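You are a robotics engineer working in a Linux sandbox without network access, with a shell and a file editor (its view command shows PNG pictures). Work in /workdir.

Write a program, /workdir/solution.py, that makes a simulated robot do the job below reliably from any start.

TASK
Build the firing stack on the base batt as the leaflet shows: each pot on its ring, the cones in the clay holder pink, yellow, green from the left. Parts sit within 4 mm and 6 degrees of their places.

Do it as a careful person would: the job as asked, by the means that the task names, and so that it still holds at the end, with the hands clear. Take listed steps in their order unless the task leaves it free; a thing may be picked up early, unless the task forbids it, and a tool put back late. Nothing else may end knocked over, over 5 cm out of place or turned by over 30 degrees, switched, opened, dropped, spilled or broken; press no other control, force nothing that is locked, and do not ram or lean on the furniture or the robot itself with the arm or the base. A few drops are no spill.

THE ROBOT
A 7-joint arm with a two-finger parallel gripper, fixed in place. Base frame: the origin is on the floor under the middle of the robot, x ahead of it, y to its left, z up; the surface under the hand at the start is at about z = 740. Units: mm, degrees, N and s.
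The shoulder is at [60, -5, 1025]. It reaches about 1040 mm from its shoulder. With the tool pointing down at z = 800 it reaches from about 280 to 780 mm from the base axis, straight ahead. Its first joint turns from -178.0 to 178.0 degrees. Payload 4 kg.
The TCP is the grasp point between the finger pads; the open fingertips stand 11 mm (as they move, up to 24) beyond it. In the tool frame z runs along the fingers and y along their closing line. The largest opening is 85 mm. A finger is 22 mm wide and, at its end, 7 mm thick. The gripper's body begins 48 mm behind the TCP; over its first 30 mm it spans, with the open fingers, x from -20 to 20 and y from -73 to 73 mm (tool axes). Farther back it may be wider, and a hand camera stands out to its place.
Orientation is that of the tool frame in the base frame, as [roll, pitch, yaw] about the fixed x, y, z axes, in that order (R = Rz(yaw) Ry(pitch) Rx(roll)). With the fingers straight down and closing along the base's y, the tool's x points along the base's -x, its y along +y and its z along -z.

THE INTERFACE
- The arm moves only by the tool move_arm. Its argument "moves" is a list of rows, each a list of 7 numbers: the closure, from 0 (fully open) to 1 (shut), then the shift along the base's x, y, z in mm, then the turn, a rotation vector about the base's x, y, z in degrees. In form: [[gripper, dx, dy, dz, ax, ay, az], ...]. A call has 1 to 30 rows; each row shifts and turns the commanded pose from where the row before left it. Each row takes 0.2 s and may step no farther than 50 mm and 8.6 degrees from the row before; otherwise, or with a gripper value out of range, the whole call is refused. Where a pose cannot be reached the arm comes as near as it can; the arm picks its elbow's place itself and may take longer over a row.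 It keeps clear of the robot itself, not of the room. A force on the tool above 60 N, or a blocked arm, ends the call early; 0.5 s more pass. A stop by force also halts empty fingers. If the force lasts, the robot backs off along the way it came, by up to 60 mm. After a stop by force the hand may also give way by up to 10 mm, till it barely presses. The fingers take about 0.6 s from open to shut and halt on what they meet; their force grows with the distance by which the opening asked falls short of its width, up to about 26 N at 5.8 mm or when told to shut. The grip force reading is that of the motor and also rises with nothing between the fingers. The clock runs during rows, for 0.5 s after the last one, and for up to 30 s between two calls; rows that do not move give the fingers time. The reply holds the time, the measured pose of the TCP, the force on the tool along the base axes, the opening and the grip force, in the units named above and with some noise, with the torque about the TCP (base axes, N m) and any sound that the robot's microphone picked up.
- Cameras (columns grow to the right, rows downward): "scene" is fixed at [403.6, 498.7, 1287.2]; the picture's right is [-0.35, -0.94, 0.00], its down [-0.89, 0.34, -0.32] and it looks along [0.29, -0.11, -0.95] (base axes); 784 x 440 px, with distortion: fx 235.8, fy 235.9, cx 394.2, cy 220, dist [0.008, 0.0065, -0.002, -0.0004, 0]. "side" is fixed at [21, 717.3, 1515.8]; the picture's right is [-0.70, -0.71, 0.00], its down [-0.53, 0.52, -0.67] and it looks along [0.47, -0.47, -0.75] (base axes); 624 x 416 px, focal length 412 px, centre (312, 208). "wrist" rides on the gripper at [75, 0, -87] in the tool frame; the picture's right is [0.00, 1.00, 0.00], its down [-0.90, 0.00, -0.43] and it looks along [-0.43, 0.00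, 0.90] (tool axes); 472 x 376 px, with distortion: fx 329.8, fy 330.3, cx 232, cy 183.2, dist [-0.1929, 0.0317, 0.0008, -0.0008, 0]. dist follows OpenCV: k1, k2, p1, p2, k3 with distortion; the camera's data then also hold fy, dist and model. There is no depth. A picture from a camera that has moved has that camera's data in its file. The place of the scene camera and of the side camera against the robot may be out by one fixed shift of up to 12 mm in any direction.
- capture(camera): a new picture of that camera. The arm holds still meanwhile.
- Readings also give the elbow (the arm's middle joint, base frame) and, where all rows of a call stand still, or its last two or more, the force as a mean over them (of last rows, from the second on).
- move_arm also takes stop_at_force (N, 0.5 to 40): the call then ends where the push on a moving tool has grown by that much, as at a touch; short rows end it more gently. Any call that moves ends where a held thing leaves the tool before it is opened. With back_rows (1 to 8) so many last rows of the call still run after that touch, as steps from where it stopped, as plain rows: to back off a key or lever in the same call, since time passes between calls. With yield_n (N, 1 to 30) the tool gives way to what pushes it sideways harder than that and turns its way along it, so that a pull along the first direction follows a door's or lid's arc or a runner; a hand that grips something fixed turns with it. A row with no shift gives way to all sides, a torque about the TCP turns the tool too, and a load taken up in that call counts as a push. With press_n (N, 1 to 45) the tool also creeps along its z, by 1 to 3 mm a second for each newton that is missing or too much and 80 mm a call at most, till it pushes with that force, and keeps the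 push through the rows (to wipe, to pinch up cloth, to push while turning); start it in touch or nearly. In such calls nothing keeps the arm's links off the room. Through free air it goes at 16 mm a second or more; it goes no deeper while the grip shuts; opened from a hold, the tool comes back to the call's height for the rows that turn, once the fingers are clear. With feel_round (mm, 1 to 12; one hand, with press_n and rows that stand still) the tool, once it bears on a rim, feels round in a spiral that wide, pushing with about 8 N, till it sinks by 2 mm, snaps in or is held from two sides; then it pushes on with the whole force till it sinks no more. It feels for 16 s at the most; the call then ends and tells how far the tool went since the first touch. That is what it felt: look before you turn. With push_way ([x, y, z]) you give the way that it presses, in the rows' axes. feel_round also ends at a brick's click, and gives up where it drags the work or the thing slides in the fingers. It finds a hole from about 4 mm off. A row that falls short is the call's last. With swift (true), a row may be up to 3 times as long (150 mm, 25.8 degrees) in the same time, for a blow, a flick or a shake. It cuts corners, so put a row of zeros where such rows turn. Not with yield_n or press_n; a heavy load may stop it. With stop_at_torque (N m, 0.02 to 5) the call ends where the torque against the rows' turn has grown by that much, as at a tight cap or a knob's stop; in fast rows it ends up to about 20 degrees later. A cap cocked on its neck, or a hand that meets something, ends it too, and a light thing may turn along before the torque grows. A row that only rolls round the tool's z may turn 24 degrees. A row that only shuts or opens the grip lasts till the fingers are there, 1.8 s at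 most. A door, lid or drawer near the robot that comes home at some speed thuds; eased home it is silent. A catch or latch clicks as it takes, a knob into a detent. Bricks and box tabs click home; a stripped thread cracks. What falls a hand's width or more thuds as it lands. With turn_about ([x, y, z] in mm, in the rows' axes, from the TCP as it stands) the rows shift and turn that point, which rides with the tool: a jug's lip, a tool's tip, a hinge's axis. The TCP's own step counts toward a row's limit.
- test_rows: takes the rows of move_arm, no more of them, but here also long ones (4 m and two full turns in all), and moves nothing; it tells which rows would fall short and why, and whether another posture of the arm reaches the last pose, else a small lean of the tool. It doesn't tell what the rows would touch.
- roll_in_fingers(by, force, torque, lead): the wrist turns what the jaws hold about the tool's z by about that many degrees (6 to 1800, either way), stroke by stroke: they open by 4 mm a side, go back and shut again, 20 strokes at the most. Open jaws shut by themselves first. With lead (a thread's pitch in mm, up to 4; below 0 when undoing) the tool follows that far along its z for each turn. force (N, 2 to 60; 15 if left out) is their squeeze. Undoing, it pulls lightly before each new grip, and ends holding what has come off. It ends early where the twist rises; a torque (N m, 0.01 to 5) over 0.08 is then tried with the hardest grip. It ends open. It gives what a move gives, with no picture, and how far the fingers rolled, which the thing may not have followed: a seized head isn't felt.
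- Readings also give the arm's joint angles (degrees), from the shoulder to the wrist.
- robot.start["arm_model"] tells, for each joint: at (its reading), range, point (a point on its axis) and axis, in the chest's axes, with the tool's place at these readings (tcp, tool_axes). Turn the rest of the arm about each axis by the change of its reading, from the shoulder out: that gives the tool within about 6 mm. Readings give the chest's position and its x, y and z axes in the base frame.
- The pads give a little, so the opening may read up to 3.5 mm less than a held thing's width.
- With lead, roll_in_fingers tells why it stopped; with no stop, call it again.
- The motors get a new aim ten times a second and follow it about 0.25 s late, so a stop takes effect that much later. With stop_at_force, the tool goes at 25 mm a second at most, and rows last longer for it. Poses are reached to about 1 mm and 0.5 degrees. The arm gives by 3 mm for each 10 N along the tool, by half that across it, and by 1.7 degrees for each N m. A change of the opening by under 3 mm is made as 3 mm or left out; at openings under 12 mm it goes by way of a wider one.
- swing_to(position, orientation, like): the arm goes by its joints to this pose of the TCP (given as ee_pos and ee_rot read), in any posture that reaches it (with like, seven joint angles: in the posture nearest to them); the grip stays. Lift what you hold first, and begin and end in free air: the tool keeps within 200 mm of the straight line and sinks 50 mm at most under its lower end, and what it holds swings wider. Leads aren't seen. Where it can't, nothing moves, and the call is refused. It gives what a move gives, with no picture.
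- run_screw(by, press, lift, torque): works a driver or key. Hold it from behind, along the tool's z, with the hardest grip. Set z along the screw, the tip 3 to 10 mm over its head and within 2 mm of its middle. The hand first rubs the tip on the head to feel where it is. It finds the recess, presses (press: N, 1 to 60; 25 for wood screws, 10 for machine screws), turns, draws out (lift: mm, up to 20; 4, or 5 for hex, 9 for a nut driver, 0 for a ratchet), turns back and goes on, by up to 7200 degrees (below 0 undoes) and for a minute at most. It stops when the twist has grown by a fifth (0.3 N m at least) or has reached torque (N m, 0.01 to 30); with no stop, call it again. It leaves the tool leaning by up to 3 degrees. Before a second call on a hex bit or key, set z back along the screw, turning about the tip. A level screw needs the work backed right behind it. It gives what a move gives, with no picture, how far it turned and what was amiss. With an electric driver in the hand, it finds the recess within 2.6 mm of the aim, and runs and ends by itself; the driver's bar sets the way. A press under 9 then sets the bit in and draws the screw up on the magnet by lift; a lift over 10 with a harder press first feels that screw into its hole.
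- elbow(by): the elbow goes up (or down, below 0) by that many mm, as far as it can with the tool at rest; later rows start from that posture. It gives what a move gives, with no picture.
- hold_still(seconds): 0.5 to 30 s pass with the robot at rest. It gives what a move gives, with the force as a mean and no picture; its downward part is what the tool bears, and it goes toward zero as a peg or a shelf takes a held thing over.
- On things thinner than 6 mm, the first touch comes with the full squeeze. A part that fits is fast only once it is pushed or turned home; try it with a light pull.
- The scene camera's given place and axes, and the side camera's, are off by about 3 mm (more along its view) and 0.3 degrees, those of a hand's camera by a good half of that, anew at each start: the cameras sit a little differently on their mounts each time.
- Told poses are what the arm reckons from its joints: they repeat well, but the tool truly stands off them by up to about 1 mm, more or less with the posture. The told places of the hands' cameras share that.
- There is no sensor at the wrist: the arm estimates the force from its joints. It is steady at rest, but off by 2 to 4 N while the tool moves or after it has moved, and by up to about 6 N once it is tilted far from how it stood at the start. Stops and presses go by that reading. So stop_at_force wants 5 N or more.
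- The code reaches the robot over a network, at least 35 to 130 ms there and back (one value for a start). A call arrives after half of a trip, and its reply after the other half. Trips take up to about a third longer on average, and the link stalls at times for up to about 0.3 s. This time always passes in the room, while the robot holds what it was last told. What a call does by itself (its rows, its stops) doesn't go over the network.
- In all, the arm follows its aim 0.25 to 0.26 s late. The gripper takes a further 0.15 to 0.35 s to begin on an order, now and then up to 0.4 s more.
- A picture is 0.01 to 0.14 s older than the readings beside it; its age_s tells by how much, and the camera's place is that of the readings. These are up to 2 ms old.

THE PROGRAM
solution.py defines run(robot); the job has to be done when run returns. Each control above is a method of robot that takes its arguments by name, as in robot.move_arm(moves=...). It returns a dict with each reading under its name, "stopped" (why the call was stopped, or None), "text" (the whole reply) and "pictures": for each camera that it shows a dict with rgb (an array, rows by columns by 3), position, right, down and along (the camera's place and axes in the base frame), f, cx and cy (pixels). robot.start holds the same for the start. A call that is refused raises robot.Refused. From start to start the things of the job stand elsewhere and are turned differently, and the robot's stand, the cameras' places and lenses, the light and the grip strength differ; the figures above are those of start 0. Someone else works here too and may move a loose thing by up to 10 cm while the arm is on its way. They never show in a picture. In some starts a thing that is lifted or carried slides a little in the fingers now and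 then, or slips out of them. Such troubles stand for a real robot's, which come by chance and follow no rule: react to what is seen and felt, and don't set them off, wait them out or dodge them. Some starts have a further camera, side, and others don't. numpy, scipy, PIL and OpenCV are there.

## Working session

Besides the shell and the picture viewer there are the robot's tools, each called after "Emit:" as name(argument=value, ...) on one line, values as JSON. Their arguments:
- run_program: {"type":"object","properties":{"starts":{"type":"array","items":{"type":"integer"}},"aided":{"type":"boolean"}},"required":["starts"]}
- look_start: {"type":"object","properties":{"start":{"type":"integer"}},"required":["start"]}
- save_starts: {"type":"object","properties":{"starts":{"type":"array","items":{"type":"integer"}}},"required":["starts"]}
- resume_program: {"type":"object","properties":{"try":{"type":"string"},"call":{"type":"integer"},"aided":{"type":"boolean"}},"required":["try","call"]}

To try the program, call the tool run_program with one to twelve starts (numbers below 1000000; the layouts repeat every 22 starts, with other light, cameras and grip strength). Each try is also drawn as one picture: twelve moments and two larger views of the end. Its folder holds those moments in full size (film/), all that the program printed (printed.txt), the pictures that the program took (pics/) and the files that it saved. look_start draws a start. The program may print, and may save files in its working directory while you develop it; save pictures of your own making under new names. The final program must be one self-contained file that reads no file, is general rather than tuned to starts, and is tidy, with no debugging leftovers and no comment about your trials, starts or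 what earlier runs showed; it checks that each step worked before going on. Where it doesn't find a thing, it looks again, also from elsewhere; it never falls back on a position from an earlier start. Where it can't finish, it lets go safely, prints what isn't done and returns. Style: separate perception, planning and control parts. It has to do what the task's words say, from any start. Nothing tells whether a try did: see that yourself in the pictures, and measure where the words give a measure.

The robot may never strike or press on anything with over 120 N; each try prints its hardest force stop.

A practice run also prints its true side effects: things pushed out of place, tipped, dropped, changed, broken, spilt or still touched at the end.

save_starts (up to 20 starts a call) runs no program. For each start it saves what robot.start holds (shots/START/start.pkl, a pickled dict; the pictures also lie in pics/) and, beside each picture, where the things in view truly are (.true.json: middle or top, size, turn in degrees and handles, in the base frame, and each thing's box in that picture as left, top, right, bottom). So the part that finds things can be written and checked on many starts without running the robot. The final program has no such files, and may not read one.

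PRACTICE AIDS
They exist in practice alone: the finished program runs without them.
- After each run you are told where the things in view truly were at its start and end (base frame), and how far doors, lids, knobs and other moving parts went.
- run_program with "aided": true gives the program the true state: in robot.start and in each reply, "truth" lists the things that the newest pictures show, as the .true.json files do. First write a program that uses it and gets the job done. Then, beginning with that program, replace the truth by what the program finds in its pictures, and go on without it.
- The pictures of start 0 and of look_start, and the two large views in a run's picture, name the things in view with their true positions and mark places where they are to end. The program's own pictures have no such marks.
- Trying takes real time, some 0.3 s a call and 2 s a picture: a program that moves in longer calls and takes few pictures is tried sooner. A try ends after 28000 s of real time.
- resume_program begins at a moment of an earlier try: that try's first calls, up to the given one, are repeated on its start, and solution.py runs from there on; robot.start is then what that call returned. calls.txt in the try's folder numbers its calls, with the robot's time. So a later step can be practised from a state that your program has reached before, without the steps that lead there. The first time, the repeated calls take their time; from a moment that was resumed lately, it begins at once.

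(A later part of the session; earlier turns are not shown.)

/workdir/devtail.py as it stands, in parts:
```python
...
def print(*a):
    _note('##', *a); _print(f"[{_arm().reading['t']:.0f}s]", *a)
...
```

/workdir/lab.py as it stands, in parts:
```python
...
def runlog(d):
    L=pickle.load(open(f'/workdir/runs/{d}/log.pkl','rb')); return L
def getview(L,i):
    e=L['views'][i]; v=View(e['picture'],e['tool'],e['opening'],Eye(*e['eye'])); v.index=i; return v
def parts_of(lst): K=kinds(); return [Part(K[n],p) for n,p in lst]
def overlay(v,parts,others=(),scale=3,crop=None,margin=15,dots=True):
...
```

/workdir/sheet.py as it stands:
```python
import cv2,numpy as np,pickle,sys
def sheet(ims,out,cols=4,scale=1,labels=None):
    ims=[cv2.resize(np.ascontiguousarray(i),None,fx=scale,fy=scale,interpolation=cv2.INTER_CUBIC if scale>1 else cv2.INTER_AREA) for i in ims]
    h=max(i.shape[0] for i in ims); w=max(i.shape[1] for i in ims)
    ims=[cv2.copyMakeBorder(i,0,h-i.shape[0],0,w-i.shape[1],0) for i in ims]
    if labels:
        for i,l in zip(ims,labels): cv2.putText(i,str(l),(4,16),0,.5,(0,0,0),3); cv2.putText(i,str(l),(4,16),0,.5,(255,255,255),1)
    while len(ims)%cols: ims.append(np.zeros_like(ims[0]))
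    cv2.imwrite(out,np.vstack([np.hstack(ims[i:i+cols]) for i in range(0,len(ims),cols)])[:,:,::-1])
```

Emit:
run_program(starts=[1104,1101,1103,1106,1108,1110,1111,1114], aided=true)

```text
start 1104: the program ran to its end; ended at 462 s after 276 calls; force stops 0; side effects: none; picture: runs/046_start1104/film.png
truly, at the start (base frame, mm): base batt middle [459.0, 276.0, 752.0], turned -45.0 degrees; tall kiln prop middle [526.0, 109.0, 787.0], turned 139.0 degrees; tall kiln prop middle [121.0, 528.0, 787.0], turned -86.0 degrees; tall kiln prop middle [221.0, 312.0, 787.0], turned -62.0 degrees; short kiln prop middle [576.0, -17.0, 773.0], turned 14.0 degrees; short kiln prop middle [526.0, 40.0, 773.0], turned 96.0 degrees; short kiln prop middle [693.0, -82.0, 773.0], turned 111.0 degrees; slotted shelf middle [350.0, 496.0, 762.0], turned -46.0 degrees; slotted shelf middle [732.0, 148.0, 762.0], turned -46.0 degrees; cone holder middle [656.0, 300.0, 747.0], turned -98.0 degrees; firing cone middle [616.0, 378.0, 769.0], turned -171.0 degrees; firing cone middle [524.0, 504.0, 769.0], turned -70.0 degrees; firing cone middle [524.0, 386.0, 769.0], turned -43.0 degrees; salt jar middle [184.0, 390.0, 761.0], turned -119.0 degrees; salt jar lid middle [100.0, 457.0, 753.0], turned -51.0 degrees; bud vase middle [827.0, -41.0, 773.0], turned -95.0 degrees
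truly, at the end (base frame, mm): base batt middle [459.0, 276.0, 752.0], turned -45.0 degrees; tall kiln prop middle [526.0, 109.0, 787.0], turned 139.0 degrees; tall kiln prop middle [121.0, 528.0, 787.0], turned -86.0 degrees; tall kiln prop middle [221.0, 312.0, 787.0], turned -62.0 degrees; short kiln prop middle [576.0, -17.0, 773.0], turned 14.0 degrees; short kiln prop middle [526.0, 40.0, 773.0], turned 96.0 degrees; short kiln prop middle [693.0, -82.0, 773.0], turned 111.0 degrees; slotted shelf middle [350.0, 496.0, 762.0], turned -46.0 degrees; slotted shelf middle [732.0, 148.0, 762.0], turned -46.0 degrees; cone holder middle [424.0, 242.0, 763.0], turned -45.0 degrees; firing cone middle [402.0, 258.0, 790.0], turned -165.0 degrees; firing cone middle [423.0, 236.0, 790.0], turned -165.0 degrees; firing cone middle [444.0, 215.0, 790.0], turned -165.0 degrees; salt jar middle [430.0, 339.0, 777.0], turned -153.0 degrees; salt jar lid middle [100.0, 457.0, 753.0], turned -51.0 degrees; bud vase middle [522.0, 247.0, 789.0], turned -65.0 degrees
[79s] Setback: the cone holder slipped out of the fingers.
[169s] Setback: the yellow cone was dropped.
[294s] Setback: the green cone was dropped.
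[423s] Setback: the jar was dropped.
[462s] The stack is built.

start 1101: the program ran to its end; ended at 623 s after 347 calls; force stops 0; side effects: none; picture: runs/046_start1101/film.png
truly, at the start (base frame, mm): base batt middle [229.0, -507.0, 752.0], turned 170.0 degrees; tall kiln prop middle [442.0, -457.0, 787.0], turned 65.0 degrees; tall kiln prop middle [229.0, -354.0, 787.0], turned 24.0 degrees; tall kiln prop middle [279.0, -368.0, 787.0], turned 81.0 degrees; short kiln prop middle [406.0, -353.0, 773.0], turned -2.0 degrees; short kiln prop middle [-49.0, -387.0, 773.0], turned 56.0 degrees; short kiln prop middle [174.0, -360.0, 773.0], turned -17.0 degrees; slotted shelf middle [505.0, -615.0, 762.0], turned 180.0 degrees; slotted shelf middle [-5.0, -639.0, 762.0], turned 175.0 degrees; cone holder middle [177.0, -648.0, 747.0], turned 178.0 degrees; firing cone middle [283.0, -668.0, 769.0], turned 172.0 degrees; firing cone middle [379.0, -421.0, 769.0], turned -81.0 degrees; firing cone middle [323.0, -673.0, 769.0], turned 172.0 degrees; salt jar middle [472.0, -384.0, 761.0], turned 140.0 degrees; salt jar lid middle [598.0, -443.0, 753.0], turned 141.0 degrees; bud vase middle [-52.0, -490.0, 773.0], turned -161.0 degrees
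truly, at the end (base frame, mm): base batt middle [229.0, -507.0, 752.0], turned 170.0 degrees; tall kiln prop middle [442.0, -457.0, 787.0], turned 65.0 degrees; tall kiln prop middle [229.0, -354.0, 787.0], turned 24.0 degrees; tall kiln prop middle [279.0, -368.0, 787.0], turned 81.0 degrees; short kiln prop middle [406.0, -353.0, 773.0], turned -2.0 degrees; short kiln prop middle [-49.0, -387.0, 773.0], turned 56.0 degrees; short kiln prop middle [174.0, -360.0, 773.0], turned -17.0 degrees; slotted shelf middle [505.0, -615.0, 762.0], turned 180.0 degrees; slotted shelf middle [-5.0, -639.0, 762.0], turned 175.0 degrees; cone holder middle [238.0, -459.0, 763.0], turned 170.0 degrees; firing cone middle [270.0, -461.0, 790.0], turned -70.0 degrees; firing cone middle [241.0, -456.0, 790.0], turned -70.0 degrees; firing cone middle [207.0, -449.0, 790.0], turned 48.0 degrees; salt jar middle [290.0, -542.0, 777.0], turned 112.0 degrees; salt jar lid middle [598.0, -443.0, 753.0], turned 141.0 degrees; bud vase middle [74.0, -510.0, 765.0], turned -98.0 degrees
[100s] Setback: the pink cone was dropped.
[243s] Setback: the green cone was dropped.
[427s] Setback: the jar does not sit right.
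[475s] Setback: the vase was dropped.
[538s] Setback: the fingers missed the vase.
[590s] Setback: the fingers missed the vase.
[623s] Not done: vase.

start 1103: the program ran to its end; ended at 501 s after 285 calls; force stops 0; side effects: none; picture: runs/046_start1103/film.png
truly, at the start (base frame, mm): base batt middle [468.0, -159.0, 752.0], turned -130.0 degrees; tall kiln prop middle [386.0, -30.0, 787.0], turned -138.0 degrees; tall kiln prop middle [667.0, 42.0, 787.0], turned 10.0 degrees; tall kiln prop middle [855.0, -4.0, 787.0], turned 115.0 degrees; short kiln prop middle [533.0, -394.0, 773.0], turned -4.0 degrees; short kiln prop middle [342.0, -281.0, 773.0], turned 108.0 degrees; short kiln prop middle [206.0, -363.0, 773.0], turned -57.0 degrees; slotted shelf middle [721.0, -77.0, 762.0], turned -135.0 degrees; slotted shelf middle [360.0, -455.0, 762.0], turned -117.0 degrees; cone holder middle [500.0, -325.0, 747.0], turned -131.0 degrees; firing cone middle [624.0, -329.0, 769.0], turned 2.0 degrees; firing cone middle [627.0, -209.0, 769.0], turned -137.0 degrees; firing cone middle [667.0, -263.0, 769.0], turned -72.0 degrees; salt jar middle [654.0, 145.0, 761.0], turned 119.0 degrees; salt jar lid middle [543.0, 93.0, 753.0], turned 150.0 degrees; bud vase middle [71.0, -448.0, 773.0], turned 112.0 degrees
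truly, at the end (base frame, mm): base batt middle [468.0, -159.0, 752.0], turned -130.0 degrees; tall kiln prop middle [386.0, -30.0, 787.0], turned -138.0 degrees; tall kiln prop middle [667.0, 42.0, 787.0], turned 10.0 degrees; tall kiln prop middle [855.0, -4.0, 787.0], turned 115.0 degrees; short kiln prop middle [533.0, -394.0, 773.0], turned -4.0 degrees; short kiln prop middle [342.0, -281.0, 773.0], turned 108.0 degrees; short kiln prop middle [206.0, -363.0, 773.0], turned -57.0 degrees; slotted shelf middle [721.0, -77.0, 762.0], turned -135.0 degrees; slotted shelf middle [360.0, -455.0, 762.0], turned -117.0 degrees; cone holder middle [432.0, -127.0, 763.0], turned -130.0 degrees; firing cone middle [449.0, -100.0, 790.0], turned -9.0 degrees; firing cone middle [431.0, -128.0, 790.0], turned -130.0 degrees; firing cone middle [411.0, -145.0, 790.0], turned -10.0 degrees; salt jar middle [530.0, -124.0, 777.0], turned 99.0 degrees; salt jar lid middle [543.0, 93.0, 753.0], turned 150.0 degrees; bud vase middle [445.0, -225.0, 789.0], turned 176.0 degrees
[107s] Setback: the pink cone was dropped.
[250s] Setback: the yellow cone was dropped.
[423s] Setback: the jar was dropped.
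[501s] The stack is built.

start 1106: the program ran to its end; ended at 660 s after 362 calls; force stops 0; side effects: none; picture: runs/046_start1106/film.png
truly, at the start (base frame, mm): base batt middle [520.0, -209.0, 752.0], turned -141.0 degrees; tall kiln prop middle [487.0, -55.0, 787.0], turned 41.0 degrees; tall kiln prop middle [676.0, 35.0, 787.0], turned -109.0 degrees; tall kiln prop middle [681.0, 114.0, 787.0], turned -78.0 degrees; short kiln prop middle [378.0, -178.0, 773.0], turned -180.0 degrees; short kiln prop middle [347.0, -260.0, 773.0], turned 60.0 degrees; short kiln prop middle [207.0, -304.0, 773.0], turned 158.0 degrees; slotted shelf middle [787.0, -72.0, 762.0], turned -148.0 degrees; slotted shelf middle [323.0, -471.0, 762.0], turned -137.0 degrees; cone holder middle [502.0, -414.0, 747.0], turned -131.0 degrees; firing cone middle [585.0, -383.0, 769.0], turned -71.0 degrees; firing cone middle [724.0, -318.0, 769.0], turned 50.0 degrees; firing cone middle [639.0, -400.0, 769.0], turned -170.0 degrees; salt jar middle [616.0, 63.0, 761.0], turned -135.0 degrees; salt jar lid middle [597.0, -53.0, 753.0], turned -135.0 degrees; bud vase middle [397.0, -314.0, 773.0], turned -135.0 degrees
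truly, at the end (base frame, mm): base batt middle [520.0, -209.0, 752.0], turned -141.0 degrees; tall kiln prop middle [487.0, -55.0, 787.0], turned 41.0 degrees; tall kiln prop middle [676.0, 35.0, 787.0], turned -109.0 degrees; tall kiln prop middle [681.0, 114.0, 787.0], turned -78.0 degrees; short kiln prop middle [378.0, -178.0, 773.0], turned -180.0 degrees; short kiln prop middle [347.0, -260.0, 773.0], turned 60.0 degrees; short kiln prop middle [207.0, -304.0, 773.0], turned 158.0 degrees; slotted shelf middle [787.0, -72.0, 762.0], turned -148.0 degrees; slotted shelf middle [323.0, -471.0, 762.0], turned -137.0 degrees; cone holder middle [490.0, -171.0, 763.0], turned -142.0 degrees; firing cone middle [512.0, -147.0, 790.0], turned -22.0 degrees; firing cone middle [484.0, -169.0, 790.0], turned 98.0 degrees; firing cone middle [466.0, -184.0, 790.0], turned -21.0 degrees; salt jar middle [587.0, -188.0, 777.0], turned -156.0 degrees; salt jar lid middle [597.0, -53.0, 753.0], turned -135.0 degrees; bud vase middle [483.0, -269.0, 789.0], turned -65.0 degrees
[98s] Setback: the pink cone was dropped.
[351s] Setback: the green cone was dropped.
[567s] Setback: the vase was dropped.
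[660s] The stack is built.

start 1108: the program ran to its end; ended at 846 s after 434 calls; force stops 0; side effects: none; picture: runs/046_start1108/film.png
truly, at the start (base frame, mm): base batt middle [479.0, -242.0, 752.0], turned -138.0 degrees; tall kiln prop middle [814.0, 105.0, 787.0], turned -153.0 degrees; tall kiln prop middle [426.0, -86.0, 787.0], turned -92.0 degrees; tall kiln prop middle [554.0, 14.0, 787.0], turned 51.0 degrees; short kiln prop middle [391.0, -138.0, 773.0], turned 83.0 degrees; short kiln prop middle [368.0, -329.0, 773.0], turned 134.0 degrees; short kiln prop middle [332.0, -190.0, 773.0], turned -47.0 degrees; slotted shelf middle [774.0, -86.0, 762.0], turned -134.0 degrees; slotted shelf middle [413.0, -511.0, 762.0], turned -124.0 degrees; cone holder middle [584.0, -411.0, 747.0], turned 64.0 degrees; firing cone middle [525.0, -357.0, 769.0], turned -26.0 degrees; firing cone middle [715.0, -218.0, 769.0], turned -112.0 degrees; firing cone middle [801.0, -218.0, 769.0], turned -43.0 degrees; salt jar middle [684.0, 66.0, 761.0], turned -174.0 degrees; salt jar lid middle [489.0, -33.0, 753.0], turned 30.0 degrees; bud vase middle [197.0, -430.0, 773.0], turned 84.0 degrees
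truly, at the end (base frame, mm): base batt middle [479.0, -242.0, 752.0], turned -138.0 degrees; tall kiln prop middle [814.0, 105.0, 787.0], turned -153.0 degrees; tall kiln prop middle [426.0, -86.0, 787.0], turned -92.0 degrees; tall kiln prop middle [554.0, 14.0, 787.0], turned 51.0 degrees; short kiln prop middle [391.0, -138.0, 773.0], turned 83.0 degrees; short kiln prop middle [368.0, -329.0, 773.0], turned 134.0 degrees; short kiln prop middle [332.0, -190.0, 773.0], turned -47.0 degrees; slotted shelf middle [774.0, -86.0, 762.0], turned -134.0 degrees; slotted shelf middle [413.0, -511.0, 762.0], turned -124.0 degrees; cone holder middle [447.0, -205.0, 763.0], turned -139.0 degrees; firing cone middle [75.0, -417.0, 743.0], turned -4.0 degrees; firing cone middle [202.0, -540.0, 769.0], turned 45.0 degrees; firing cone middle [703.0, 181.0, 769.0], turned 150.0 degrees; salt jar middle [684.0, 66.0, 761.0], turned -174.0 degrees; salt jar lid middle [489.0, -33.0, 753.0], turned 30.0 degrees; bud vase middle [197.0, -430.0, 773.0], turned 84.0 degrees
[113s] Setback: the pink cone was dropped.
[273s] Setback: the green cone was dropped.
[313s] Inspection: the yellow cone is in doubt.
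[462s] Setback: the yellow cone does not go home.
[480s] Inspection: the pink cone is in doubt.
[480s] Inspection: the holder is in doubt.
[812s] Setback: the fingers missed the pink cone.
[846s] Not done: pink cone, yellow cone, green cone, jar, vase.

start 1110: the program ran to its end; ended at 437 s after 253 calls; force stops 0; side effects: none; picture: runs/046_start1110/film.png
truly, at the start (base frame, mm): base batt middle [262.0, -435.0, 752.0], turned -180.0 degrees; tall kiln prop middle [639.0, -322.0, 787.0], turned 39.0 degrees; tall kiln prop middle [651.0, -386.0, 787.0], turned 103.0 degrees; tall kiln prop middle [295.0, -324.0, 787.0], turned -84.0 degrees; short kiln prop middle [224.0, -307.0, 773.0], turned -176.0 degrees; short kiln prop middle [-67.0, -401.0, 773.0], turned 64.0 degrees; short kiln prop middle [175.0, -309.0, 773.0], turned -26.0 degrees; slotted shelf middle [584.0, -573.0, 762.0], turned -178.0 degrees; slotted shelf middle [13.0, -576.0, 762.0], turned 178.0 degrees; cone holder middle [205.0, -644.0, 747.0], turned -145.0 degrees; firing cone middle [238.0, -567.0, 769.0], turned -49.0 degrees; firing cone middle [296.0, -652.0, 769.0], turned 143.0 degrees; firing cone middle [431.0, -676.0, 769.0], turned 71.0 degrees; salt jar middle [448.0, -440.0, 761.0], turned -19.0 degrees; salt jar lid middle [578.0, -441.0, 753.0], turned -25.0 degrees; bud vase middle [-158.0, -412.0, 773.0], turned 129.0 degrees
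truly, at the end (base frame, mm): base batt middle [262.0, -435.0, 752.0], turned -180.0 degrees; tall kiln prop middle [639.0, -322.0, 787.0], turned 39.0 degrees; tall kiln prop middle [651.0, -386.0, 787.0], turned 103.0 degrees; tall kiln prop middle [295.0, -324.0, 787.0], turned -84.0 degrees; short kiln prop middle [224.0, -307.0, 773.0], turned -176.0 degrees; short kiln prop middle [-67.0, -401.0, 773.0], turned 64.0 degrees; short kiln prop middle [175.0, -309.0, 773.0], turned -26.0 degrees; slotted shelf middle [584.0, -573.0, 762.0], turned -178.0 degrees; slotted shelf middle [13.0, -576.0, 762.0], turned 178.0 degrees; cone holder middle [262.0, -386.0, 763.0], turned -180.0 degrees; firing cone middle [289.0, -381.0, 790.0], turned 60.0 degrees; firing cone middle [262.0, -386.0, 790.0], turned -179.0 degrees; firing cone middle [232.0, -386.0, 790.0], turned -179.0 degrees; salt jar middle [328.0, -459.0, 777.0], turned -34.0 degrees; salt jar lid middle [578.0, -441.0, 753.0], turned -25.0 degrees; bud vase middle [196.0, -459.0, 789.0], turned 177.0 degrees
[109s] Setback: the pink cone was dropped.
[233s] Setback: the yellow cone was dropped.
[420s] Setback: the vase was dropped.
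[437s] The stack is built.

start 1111: the program ran to its end; ended at 739 s after 319 calls; force stops 0; side effects: none; picture: runs/046_start1111/film.png
truly, at the start (base frame, mm): base batt middle [473.0, -8.0, 752.0], turned -1.0 degrees; tall kiln prop middle [365.0, 302.0, 787.0], turned 161.0 degrees; tall kiln prop middle [547.0, 400.0, 787.0], turned -34.0 degrees; tall kiln prop middle [358.0, 152.0, 787.0], turned -119.0 degrees; short kiln prop middle [493.0, -122.0, 773.0], turned 112.0 degrees; short kiln prop middle [369.0, -189.0, 773.0], turned -168.0 degrees; short kiln prop middle [524.0, -191.0, 773.0], turned 27.0 degrees; slotted shelf middle [625.0, 216.0, 762.0], turned -89.0 degrees; slotted shelf middle [633.0, -342.0, 762.0], turned -91.0 degrees; cone holder middle [663.0, -132.0, 747.0], turned -109.0 degrees; firing cone middle [732.0, -69.0, 769.0], turned 86.0 degrees; firing cone middle [734.0, -10.0, 769.0], turned 142.0 degrees; firing cone middle [734.0, 102.0, 769.0], turned 9.0 degrees; salt jar middle [460.0, 293.0, 761.0], turned -151.0 degrees; salt jar lid middle [412.0, 418.0, 753.0], turned -19.0 degrees; bud vase middle [448.0, -438.0, 773.0], turned 131.0 degrees
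truly, at the end (base frame, mm): base batt middle [472.0, -8.0, 752.0], turned -1.0 degrees; tall kiln prop middle [365.0, 302.0, 787.0], turned 161.0 degrees; tall kiln prop middle [547.0, 400.0, 787.0], turned -34.0 degrees; tall kiln prop middle [358.0, 152.0, 787.0], turned -119.0 degrees; short kiln prop middle [493.0, -122.0, 773.0], turned 112.0 degrees; short kiln prop middle [369.0, -189.0, 773.0], turned -168.0 degrees; short kiln prop middle [524.0, -191.0, 773.0], turned 27.0 degrees; slotted shelf middle [625.0, 216.0, 762.0], turned -89.0 degrees; slotted shelf middle [633.0, -342.0, 762.0], turned -91.0 degrees; cone holder middle [445.0, -58.0, 763.0], turned 2.0 degrees; firing cone middle [539.0, -51.0, 759.0], turned 81.0 degrees; firing cone middle [734.0, -10.0, 769.0], turned 142.0 degrees; firing cone middle [734.0, 102.0, 769.0], turned 9.0 degrees; salt jar middle [460.0, 293.0, 761.0], turned -151.0 degrees; salt jar lid middle [412.0, 418.0, 753.0], turned -19.0 degrees; bud vase middle [448.0, -438.0, 773.0], turned 131.0 degrees
[112s] Setback: the pink cone was dropped.
[159s] Setback: the fingers missed the pink cone.
[300s] Inspection: the holder is out of place.
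[430s] Setback: the fingers missed the pink cone.
[631s] Setback: the pink cone does not stay in place.
[666s] Setback: the pink cone does not stay in place.
[710s] Setback: the fingers missed the pink cone.
[739s] Not done: holder, pink cone, yellow cone, green cone, jar, vase.

start 1114: the program ran to its end; ended at 627 s after 336 calls; force stops 0; side effects: none; picture: runs/046_start1114/film.png
truly, at the start (base frame, mm): base batt middle [223.0, -474.0, 752.0], turned -179.0 degrees; tall kiln prop middle [661.0, -319.0, 787.0], turned 13.0 degrees; tall kiln prop middle [488.0, -433.0, 787.0], turned 29.0 degrees; tall kiln prop middle [709.0, -477.0, 787.0], turned 122.0 degrees; short kiln prop middle [61.0, -329.0, 773.0], turned 112.0 degrees; short kiln prop middle [-35.0, -345.0, 773.0], turned 64.0 degrees; short kiln prop middle [-162.0, -555.0, 773.0], turned 120.0 degrees; slotted shelf middle [503.0, -573.0, 762.0], turned -175.0 degrees; slotted shelf middle [-5.0, -565.0, 762.0], turned -180.0 degrees; cone holder middle [175.0, -677.0, 747.0], turned -177.0 degrees; firing cone middle [163.0, -618.0, 769.0], turned -157.0 degrees; firing cone middle [296.0, -659.0, 769.0], turned 85.0 degrees; firing cone middle [347.0, -691.0, 769.0], turned 12.0 degrees; salt jar middle [686.0, -556.0, 761.0], turned 163.0 degrees; salt jar lid middle [266.0, -326.0, 753.0], turned 107.0 degrees; bud vase middle [-6.0, -412.0, 773.0], turned 120.0 degrees
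truly, at the end (base frame, mm): base batt middle [223.0, -474.0, 752.0], turned -179.0 degrees; tall kiln prop middle [661.0, -319.0, 787.0], turned 13.0 degrees; tall kiln prop middle [488.0, -433.0, 787.0], turned 29.0 degrees; tall kiln prop middle [709.0, -477.0, 787.0], turned 122.0 degrees; short kiln prop middle [61.0, -329.0, 773.0], turned 112.0 degrees; short kiln prop middle [-35.0, -345.0, 773.0], turned 64.0 degrees; short kiln prop middle [-162.0, -555.0, 773.0], turned 120.0 degrees; slotted shelf middle [503.0, -573.0, 762.0], turned -175.0 degrees; slotted shelf middle [-5.0, -565.0, 762.0], turned -180.0 degrees; cone holder middle [223.0, -425.0, 763.0], turned -179.0 degrees; firing cone middle [253.0, -424.0, 790.0], turned -179.0 degrees; firing cone middle [222.0, -425.0, 790.0], turned -178.0 degrees; firing cone middle [195.0, -421.0, 790.0], turned -59.0 degrees; salt jar middle [290.0, -497.0, 777.0], turned 113.0 degrees; salt jar lid middle [266.0, -326.0, 753.0], turned 107.0 degrees; bud vase middle [158.0, -499.0, 789.0], turned 136.0 degrees
[114s] Setback: the pink cone was dropped.
[318s] Setback: the green cone was dropped.
[462s] Setback: the jar was dropped.
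[626s] The stack is built.
```

```bash
cd /workdir; f(){ grep -v "drop_toppled\|INSP True\|track inspect\|stack ok\|  held\|verify\|stopover " | cut -c1-165; }; echo 1101; sed -n '/DROP vase/,$p' runs/046_start1101/notes.txt | f; echo 1111; sed -n '/DROP pink/,$p' runs/046_start1111/notes.txt | f | head -75
```

```text
1101
 469.6 v110 DROP vase row 7/12 z 852 to go 16
 474.8 v110 ## Setback: the vase was dropped.
 482.4 v112 examine vase s0.00 (165.2 -519.4 789.0) tilt 0 
 495.5 v115 search vase [('(94 -518 765)', 90), ('(54 -510 740)', 0), ('(77 -518 740)', 0)] [9s cpu]
 511.3 v117 examine vase s0.68 (61.8 -512.3 765.1) tilt 90 
 511.3 v117 find_again True vase (94.3 -517.9 765.1) tilt 90 [16s cpu]
 519.1 v119 inspect open 1 
 524.4 v120   track approach vase ok s0.67 d (0.2 -0.9 0.3) (0.0 0.0 -0.5)
 528.3 v121   track take vase ok s0.66 d (-1.1 0.7 0.5) (-0.0 -0.0 0.3)
 537.5 v121 ## Setback: the fingers missed the vase.
 547.1 v124 search vase [('(100 -519 765)', 90), ('(62 -510 765)', 90), ('(58 -512 740)', 0)] [10s cpu]
 563.1 v126 examine vase s0.62 (67.9 -513.8 765.1) tilt 90 
 563.1 v126 find_again True vase (100.4 -519.1 765.1) tilt 90 [11s cpu]
 570.3 v128 inspect open 1 
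 576.5 v129   track approach vase ok s0.72 d (-0.8 -0.2 0.2) (-0.0 -0.0 -0.3)
 580.3 v130   track take vase ok s0.66 d (0.0 0.0 0.4) (-0.0 -0.0 0.1)
 589.5 v130 ## Setback: the fingers missed the vase.
 598.9 v133 search vase [('(107 -514 765)', 90), ('(61 -506 765)', 90), ('(64 -509 740)', 0)] [10s cpu]
 615.0 v135 examine vase s0.67 (74.5 -509.5 765.0) tilt 90 
 615.0 v135 find_again True vase (107.1 -514.4 765.0) tilt 90 [11s cpu]
 622.6 v137 inspect open 1 
 622.6 v137 ## Not done: vase.
1111
 107.4 v27  DROP pink cone row 6/13 z 855 to go 126
 112.4 v27  ## Setback: the pink cone was dropped.
 121.4 v30  search pink cone [('(557 -52 778)', 94), ('(562 -84 762)', 94), ('(562 -63 762)', 94)] 
 133.2 v32  examine pink cone s0.57 (526.6 -50.5 774.2) tilt 67 
 133.2 v32  find_again True pink cone (553.3 -50.9 762.9) tilt 67 [7s cpu]
 140.8 v34  inspect open 5 
 148.8 v35    track approach pink cone ok s0.74 d (0.6 -0.1 -0.0) (0.0 -0.0 -0.1)
 152.7 v36    track take pink cone ok s0.79 d (-0.5 -0.0 -0.1) (0.0 -0.0 -0.2)
 158.7 v36  ## Setback: the fingers missed the pink cone.
 167.5 v39  search pink cone [('(535 -49 777)', 94), ('(502 -52 771)', 0), ('(486 -51 771)', 0)] 
 177.5 v41  examine pink cone s0.33 (502.0 -58.4 782.3) tilt 74 [9s cpu]
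 192.0 v43  examine pink cone s0.26 (495.1 -57.8 799.8) tilt 0 
 203.2 v45  examine pink cone s0.00 (475.1 -60.8 799.9) tilt 0 
 247.3 v59  search pink cone [('(535 -51 777)', 94), ('(494 -50 771)', 0), ('(479 -45 771)', 0)] [9s cpu]
 263.1 v61  examine pink cone s0.33 (502.5 -58.4 782.1) tilt 72 [7s cpu]
 275.9 v63  examine pink cone s0.33 (500.4 -49.3 796.6) tilt 50 
 286.7 v65  examine pink cone s0.33 (491.7 -57.3 797.1) tilt 31 
 286.7 v65  find_again True pink cone (530.0 -61.0 773.2) tilt 72 [53s cpu]
 299.6 v67    INSP False holder (3.2 0.7 0.5)(0.7 -0.0 2.9)
 299.6 v67  ## Inspection: the holder is out of place.
 299.6 v67  inspect open 6 
 303.9 v68    track approach pink cone LOST s0.30 d (0.0 0.0 0.0) (-0.0 -0.0 -0.0)
 312.7 v71  search pink cone [('(531 -50 777)', 94), ('(480 -47 777)', 94), ('(488 -48 770)', 0)] 
 321.9 v73  examine pink cone s0.36 (501.1 -43.8 775.0) tilt 97 [9s cpu]
 335.9 v75  examine pink cone s0.39 (498.1 -49.6 774.5) tilt 94 [9s cpu]
 350.1 v77  examine pink cone s0.00 (475.0 -60.2 799.2) tilt 0 [6s cpu]
 350.1 v77  find_again True pink cone (526.8 -45.9 776.6) tilt 94 [27s cpu]
 360.4 v78    track approach pink cone LOST s0.25 d (0.0 0.0 0.0) (0.0 -0.0 0.0)
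 369.5 v81  search pink cone [('(533 -49 777)', 94), ('(481 -50 777)', 94), ('(498 -52 770)', 0)] 
 378.8 v83  examine pink cone s0.35 (502.0 -58.1 781.2) tilt 77 [8s cpu]
 392.5 v85  examine pink cone s0.39 (501.3 -49.6 774.5) tilt 94 [8s cpu]
 406.1 v87  examine pink cone s0.30 (499.0 -55.2 799.5) tilt 36 [6s cpu]
 406.1 v87  find_again True pink cone (472.4 -50.5 776.5) tilt 94 [26s cpu]
 419.4 v88    track approach pink cone ok s0.45 d (-0.9 1.0 0.0) (-0.0 -0.0 -0.5)
 423.3 v89    track take pink cone ok s0.34 d (0.0 -0.8 0.0) (0.0 0.0 1.6)
 430.1 v89  ## Setback: the fingers missed the pink cone.
 438.9 v92  search pink cone [('(547 -50 776)', 94), ('(570 -75 762)', 94), ('(572 -51 762)', 94)] 
 450.1 v94  examine pink cone s0.42 (517.4 -48.3 774.4) tilt 94 [9s cpu]
 464.4 v96  examine pink cone s0.00 (541.3 -77.1 760.1) tilt 94 [8s cpu]
 478.0 v98  examine pink cone s0.27 (542.2 -51.7 760.0) tilt 94 [8s cpu]
 478.0 v98  find_again True pink cone (546.2 -45.8 776.4) tilt 94 [30s cpu]
 493.0 v100 inspect open 6 
 497.3 v101   track approach pink cone LOST s0.31 d (0.0 0.0 0.0) (-0.0 -0.0 -0.0)
 506.2 v104 search pink cone [('(550 -49 777)', 94), ('(571 -75 762)', 94), ('(514 -49 770)', 0)] 
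 518.0 v106 examine pink cone s0.41 (517.8 -48.5 774.4) tilt 94 [10s cpu]
 533.4 v108 examine pink cone s0.00 (541.9 -77.0 760.2) tilt 94 [9s cpu]
 548.0 v110 examine pink cone s0.00 (498.3 -50.6 800.7) tilt 26 [6s cpu]
 548.0 v110 find_again True pink cone (546.6 -45.8 776.5) tilt 94 [31s cpu]
 558.5 v111   track approach pink cone LOST s0.13 d (0.0 0.0 0.0) (-0.0 0.0 -0.0)
 567.4 v114 search pink cone [('(550 -49 777)', 94), ('(571 -74 762)', 94), ('(515 -49 770)', 0)] 
 579.4 v116 examine pink cone s0.41 (517.5 -48.2 774.4) tilt 94 [9s cpu]
 594.0 v118 examine pink cone s0.00 (541.7 -77.1 760.1) tilt 94 [9s cpu]
 608.0 v120 examine pink cone s0.31 (509.8 -60.4 794.6) tilt 17 [6s cpu]
 608.0 v120 find_again True pink cone (546.3 -45.6 776.4) tilt 94 [30s cpu]
 621.8 v121   track approach pink cone ok s0.55 d (1.1 9.1 0.0) (-0.0 0.0 9.4)
 626.3 v122   track approach pink cone ok s0.50 d (-1.8 -6.6 -0.0) (-0.0 -0.0 -5.8)
 630.9 v123   track approach pink cone ok s0.63 d (0.6 6.7 -0.0) (-0.0 0.0 7.0)
 630.9 v123 ## Setback: the pink cone does not stay in place.
 638.8 v125 inspect open 6 
 647.3 v126   track approach pink cone ok s0.53 d (-0.5 -7.0 -0.0) (-0.0 -0.0 -7.0)
 652.0 v127   track approach pink cone ok s0.64 d (0.2 6.7 -0.0) (-0.0 0.0 6.8)
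 656.7 v128   track approach pink cone ok s0.51 d (0.3 -6.1 0.0) (0.0 0.0 -6.5)
 661.4 v129   track approach pink cone ok s0.61 d (0.1 6.1 -0.0) (-0.0 0.0 5.9)
 666.1 v130   track approach pink cone ok s0.53 d (-0.3 -6.3 0.0) (0.0 -0.0 -6.2)
 666.1 v130 ## Setback: the pink cone does not stay in place.
 674.3 v132 inspect open 6 
 682.6 v133   track approach pink cone ok s0.63 d (0.0 6.6 -0.0) (-0.0 0.0 6.8)
 687.3 v134   track approach pink cone ok s0.45 d (0.4 -6.4 -0.0) (0.0 0.0 -6.7)
 692.0 v135   track approach pink cone ok s0.64 d (-0.4 6.4 -0.0) (-0.0 0.0 6.7)
 696.7 v136   track approach pink cone ok s0.39 d (0.5 -4.0 0.0) (0.0 -0.0 -3.7)
 700.7 v137   track approach pink cone ok s0.51 d (0.1 -2.6 0.0) (0.0 0.0 -3.3)
 704.6 v138   track take pink cone ok s0.41 d (-0.9 2.8 -0.0) (-0.0 0.0 3.2)
 709.6 v138 ## Setback: the fingers missed the pink cone.
 718.4 v141 search pink cone [('(571 -49 762)', 94), ('(570 -84 762)', 94), ('(535 -49 756)', 0)] [7s cpu]
 731.4 v143 examine pink cone s0.62 (542.5 -48.3 763.2) tilt 92 
```

```bash
cd /workdir; f(){ grep -v "drop_toppled\|INSP True\|track inspect\|stack ok\|  held\|verify\|stopover \|track approach\|track take\|track build\|track locate" | cut -c1-165; }; echo 1108; sed -n '/DROP green/,$p' runs/046_start1108/notes.txt | f | head -70; python3 - <<'E'
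from lab import *
ims=[];lab=[]
for d,idx,name in (('046_start1101',(120,121,130),'vase'),('046_start1111',(35,36,41),'pink cone')):
    L=runlog(d)
    for i in idx:
        v=getview(L,i); P=[p for p in parts_of(L['views'][i]['parts']) if p.kind.name==name]; ims.append(overlay(v,P,[],scale=1,crop='all')); lab.append(f"{d[9:]} v{i}")
        t=L['views'][i]['t']
        for m in L['moves']:
            if t<m['reading']['t']<t+4 and m['n']==1: print(d,i,'w',m['reading']['width'],'F',m['reading']['ft_force'],'tool',m['tool'][:3,3].round(),m['tool'][:3,2].round(2),m['tool'][:3,1].round(2))
sheet(ims,'v/a.png',3,1,lab)
E
```

```text
1108
 267.3 v60  DROP green cone row 18/21 z 867 to go 0
 272.9 v60  ## Setback: the green cone was dropped.
 280.0 v62  examine green cone s0.37 (425.8 -213.7 790.1) tilt 0 
 293.3 v65  search green cone [('(424 -226 776)', 94), ('(162 -486 746)', 94), ('(174 -440 740)', 0)] 
 305.1 v67  examine green cone s0.75 (452.2 -218.3 774.9) tilt 94 
 305.1 v67  find_again True green cone (424.3 -225.9 777.0) tilt 94 [11s cpu]
 312.8 v69  ## Inspection: the yellow cone is in doubt.
 312.8 v69  inspect open 4 
 319.6 v71  examine yellow cone s0.59 (452.9 -193.8 788.2) tilt 31 
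 319.6 v71  find_again True yellow cone (441.9 -203.8 763.3) tilt 31 
 336.1 v74  take green cone w 58.5 cost 7.1 lean 90 polar (-29 450 822 134) q (-12 38 23 101 -15 47 -34) STOPOVER 
 344.1 v75    move STOP stopped in row 13: the force on the tool changed left (-0.2 0.3 -13.3) F (-0.8 -0.2 3.4) w 58.5 
 347.0 v76    track set_aside green cone ok s0.83 d (-0.8 -0.5 0.3) (-0.2 -0.1 -2.2)
 347.0 v76  set_aside (538 -202 762) tilt 94 
 347.0 v76  put_aside True green cone 
 360.1 v79  take green cone w 13.2 cost 4.6 lean 60 polar (-18 547 798 238) q (-3 64 6 54 18 86 41) STOPOVER 
 371.1 v80    move STOP stopped in row 14: the force on the tool changed left (-0.1 -0.3 -11.9) F (1.9 0.7 8.0) w 13.2 
 373.9 v81    track set_aside green cone ok s0.90 d (0.3 0.1 0.1) (-0.1 0.1 -0.1)
 373.9 v81  set_aside (703 184 740) tilt 0 
 373.9 v81  put_aside True green cone 
 389.8 v85  search yellow cone [('(438 -202 776)', 94), ('(461 -192 770)', 0), ('(475 -193 776)', 94)] 
 402.5 v87  examine yellow cone s0.00 (455.5 -177.6 775.3) tilt 82 [8s cpu]
 416.0 v89  examine yellow cone s0.59 (453.8 -193.6 792.7) tilt 29 
 416.0 v89  find_again True yellow cone (443.3 -203.1 767.4) tilt 29 [16s cpu]
 427.9 v92  take yellow cone w 14.5 cost 5.3 lean 0 polar (-25 444 842 101) q (10 47 32 90 2 63 -88) 
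 435.6 v94    move STOP stopped in row 7: the force on the tool changed  left (-0.9 0.4 -25.3) F (-0.1 0.3 4.6) w 14.5 
 440.6 v96    move STOP stopped in row 7: the force on the tool changed  left (-0.6 -0.0 -25.1) F (0.5 -0.1 2.9) w 14.5 
 445.8 v98    move STOP stopped in row 7: the force on the tool changed  left (0.1 -0.1 -24.9) F (-0.4 0.1 2.9) w 14.5 
 450.8 v100   move STOP stopped in row 7: the force on the tool changed  left (-0.1 -0.1 -25.5) F (2.0 0.2 2.7) w 14.5 
 455.8 v102   move STOP stopped in row 7: the force on the tool changed  left (-0.4 0.5 -25.0) F (-0.5 0.6 2.7) w 14.5 
 460.8 v104   move STOP stopped in row 7: the force on the tool changed  left (-0.3 -0.2 -25.1) F (0.2 -0.4 3.9) w 14.5 
 462.2 v105 seat False 
 462.2 v105 ## Setback: the yellow cone does not go home.
 468.3 v106   move STOP stopped in row 8: the force on the tool changed  left (0.2 0.0 -19.6) F (1.7 -1.3 4.5) w 14.5 
 471.4 v107   track set_aside yellow cone LOST s0.25 d (0.0 0.0 0.0) (-0.0 -0.0 -0.0)
 471.4 v107 set_aside (443 -203 767) tilt 29 
 480.1 v109 ## Inspection: the pink cone is in doubt.
 480.1 v109 ## Inspection: the holder is in doubt.
 480.1 v109 inspect open 6 
 487.0 v111 examine pink cone s0.00 (483.1 -185.9 783.0) tilt 12 
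 501.2 v114 search pink cone [('(449 -182 756)', 0), ('(439 -226 762)', 94), ('(428 -179 762)', 94)] 
 512.3 v116 examine pink cone s0.36 (441.8 -186.1 784.6) tilt 0 
 523.7 v118 examine pink cone s0.00 (436.5 -227.5 766.9) tilt 89 [7s cpu]
 536.8 v120 examine pink cone s0.00 (424.7 -179.0 762.9) tilt 79 [9s cpu]
 536.8 v120 find_again True pink cone (441.8 -186.1 755.6) tilt 0 [32s cpu]
 552.1 v122 examine cone holder s0.35 (431.7 -190.3 762.6) tilt 0 [11s cpu]
 571.8 v125 search cone holder [('(423 -203 755)', 0), ('(405 -227 755)', 0)] 
 580.0 v127 examine cone holder s0.69 (422.6 -202.8 762.5) tilt 0 
 580.0 v127 find_again True cone holder (422.6 -202.8 755.5) tilt 0 [14s cpu]
 595.9 v131 search yellow cone [('(442 -160 746)', 94), ('(467 -188 776)', 94), ('(418 -253 776)', 94)] [7s cpu]
 610.2 v133 examine yellow cone s0.00 (423.8 -182.5 744.3) tilt 94 
 616.3 v135 examine yellow cone s0.21 (438.1 -192.6 773.8) tilt 94 [8s cpu]
 630.6 v137 examine yellow cone s0.00 (436.7 -228.1 771.1) tilt 88 [10s cpu]
 676.8 v149 search yellow cone [('(423 -249 776)', 94), ('(442 -200 769)', 0), ('(431 -203 770)', 0)] [8s cpu]
 692.0 v151 examine yellow cone s0.00 (435.8 -228.8 770.4) tilt 91 [11s cpu]
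 708.2 v153 examine yellow cone s0.69 (434.9 -203.9 792.6) tilt 33 
 708.2 v153 find_again True yellow cone (419.5 -200.3 768.4) tilt 33 [48s cpu]
 725.3 v156 take yellow cone w 13.2 cost 2.7 lean 12 polar (-28 443 844 283) q (-36 57 -12 64 5 95 99) STOPOVER 
 734.6 v157   move STOP stopped in row 12: the force on the tool changed left (-0.1 0.0 -14.6) F (0.7 1.5 2.9) w 13.2 
 737.7 v158   track set_aside yellow cone ok s0.83 d (-0.0 -0.1 0.0) (-0.1 -0.2 -0.7)
 737.7 v158 set_aside (203 -541 740) tilt 0 
 737.7 v158 put_aside True yellow cone [53s cpu]
 757.4 v163 take pink cone w 18.8 cost 0.3 lean 0 polar (-25 419 830 168) q (-12 32 18 110 -14 41 2) STOPOVER 
 771.3 v165   track set_aside pink cone ok s0.59 d (-0.5 2.2 1.0) (0.0 0.0 1.8)
 771.3 v165 set_aside (78 -441 740) tilt 0 
 771.3 v165 put_aside True pink cone 
 786.1 v168 take cone holder w 32.0 cost 4.0 lean 0 polar (-29 416 810 263) q (-33 34 -5 111 5 36 78) 
 791.8 v170   move STOP stopped in row 8: the force on the tool changed  left (-0.1 0.2 -13.0) F (-0.9 -0.5 3.3) w 32.0 
 791.8 v171 seat True 
 795.1 v172 build holder (-0.1 0.5 0.2)(0.2 -0.4 -0.2) 
046_start1111 36 w 27.9 F [3.1, -1.4, 9.5] tool [538. -51. 798.] [-0.39 -0.01 -0.92] [-0.92  0.02  0.39]
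```

View /workdir/v/a.png

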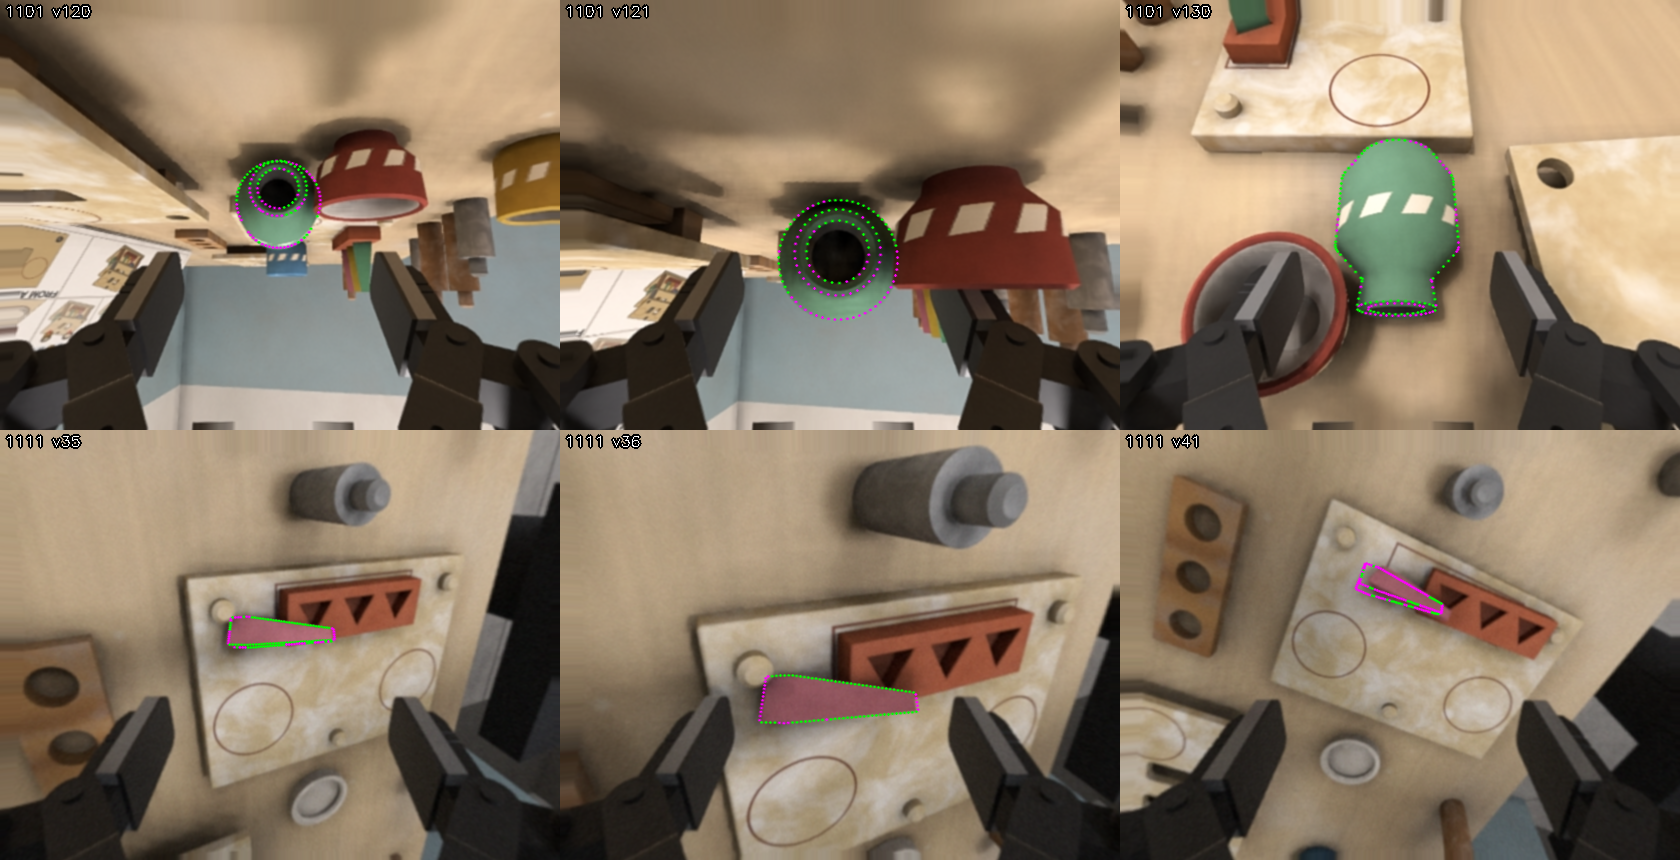

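```bash
cd /workdir; sed -n '/416.0 v89  find_again/,/445.8/p' runs/046_start1108/notes.txt | cut -c1-150; python3 - <<'E'
from lab import *
ims=[];lab=[]
for d,idx,name in (('046_start1108',(71,90,92,93,95,108),'yellow cone'),):
    L=runlog(d)
    for i in idx:
        v=getview(L,i); P=[p for p in parts_of(L['views'][i]['parts']) if p.kind.name in(name,'cone holder')]; ims.append(overlay(v,P,P,scale=2,margin=50)); lab.append(f"{d[9:]} v{i}")
sheet(ims,'v/a.png',3,.8,lab)
E
```

```text
 416.0 v89  find_again True yellow cone (443.3 -203.1 767.4) tilt 29 [16s cpu]
 420.5 v90    track approach yellow cone ok s0.79 d (0.3 -1.1 0.0) (-0.0 -0.0 0.5)
 424.6 v91    track take yellow cone ok s0.72 d (-0.1 0.8 -0.1) (0.0 -0.0 -0.3)
 426.0 v92    track take yellow cone LOST s0.19 d (0.0 0.0 0.0) (0.0 -0.0 -0.0)
 427.9 v92  take yellow cone w 14.5 cost 5.3 lean 0 polar (-25 444 842 101) q (10 47 32 90 2 63 -88) 
 431.2 v93    held yellow cone s0.23 d (0.0 0.0 0.0) (0.0 0.0 0.0) w 14.5
 431.2 v93    stack ok s0.54 d (0.4 0.2 0.6) (0.0 -0.0 0.0)
 431.2 v93    track locate cone holder ok s0.35 d (2.9 -1.6 0.0) (-0.0 -0.0 0.0)
 433.2 v94    held yellow cone s0.20 d (0.0 0.0 0.0) (-0.0 0.0 -0.0) w 14.5
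 433.2 v94    stack ok s0.55 d (0.1 0.1 -0.2) (0.0 0.0 -0.0)
 433.2 v94    track locate cone holder LOST s0.33 d (0.0 0.0 0.0) (0.0 0.0 -0.0)
 435.6 v94    move STOP stopped in row 7: the force on the tool changed  left (-0.9 0.4 -25.3) F (-0.1 0.3 4.6) w 14.5 
 435.6 v95    held yellow cone s0.21 d (0.0 0.0 0.0) (-0.0 0.0 -0.0) w 14.5
 435.6 v95    stack ok s0.55 d (-0.2 0.1 0.1) (0.0 -0.0 -0.0)
 435.6 v95    track locate cone holder LOST s0.33 d (0.0 0.0 0.0) (-0.0 0.0 0.0)
 438.2 v96    held yellow cone s0.22 d (0.0 0.0 0.0) (-0.0 -0.0 -0.0) w 14.5
 438.2 v96    stack ok s0.56 d (0.2 -0.1 0.2) (-0.0 -0.0 0.0)
 438.2 v96    track locate cone holder ok s0.36 d (-0.1 -0.4 -0.0) (0.0 0.0 0.1)
 440.6 v96    move STOP stopped in row 7: the force on the tool changed  left (-0.6 -0.0 -25.1) F (0.5 -0.1 2.9) w 14.5 
 440.6 v97    held yellow cone s0.16 d (0.0 0.0 0.0) (0.0 0.0 -0.0) w 14.5
 440.6 v97    stack ok s0.55 d (-0.3 -0.1 -0.1) (-0.0 0.0 -0.1)
 440.6 v97    track locate cone holder LOST s0.32 d (0.0 0.0 0.0) (0.0 0.0 -0.0)
 443.2 v98    held yellow cone s0.18 d (0.0 0.0 0.0) (0.0 0.0 -0.0) w 14.5
 443.2 v98    stack ok s0.57 d (-0.0 -0.0 0.1) (0.0 -0.0 0.0)
 443.2 v98    track locate cone holder ok s0.36 d (0.1 0.0 -0.0) (0.0 0.0 0.1)
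 445.8 v98    move STOP stopped in row 7: the force on the tool changed  left (0.1 -0.1 -24.9) F (-0.4 0.1 2.9) w 14.5 
```

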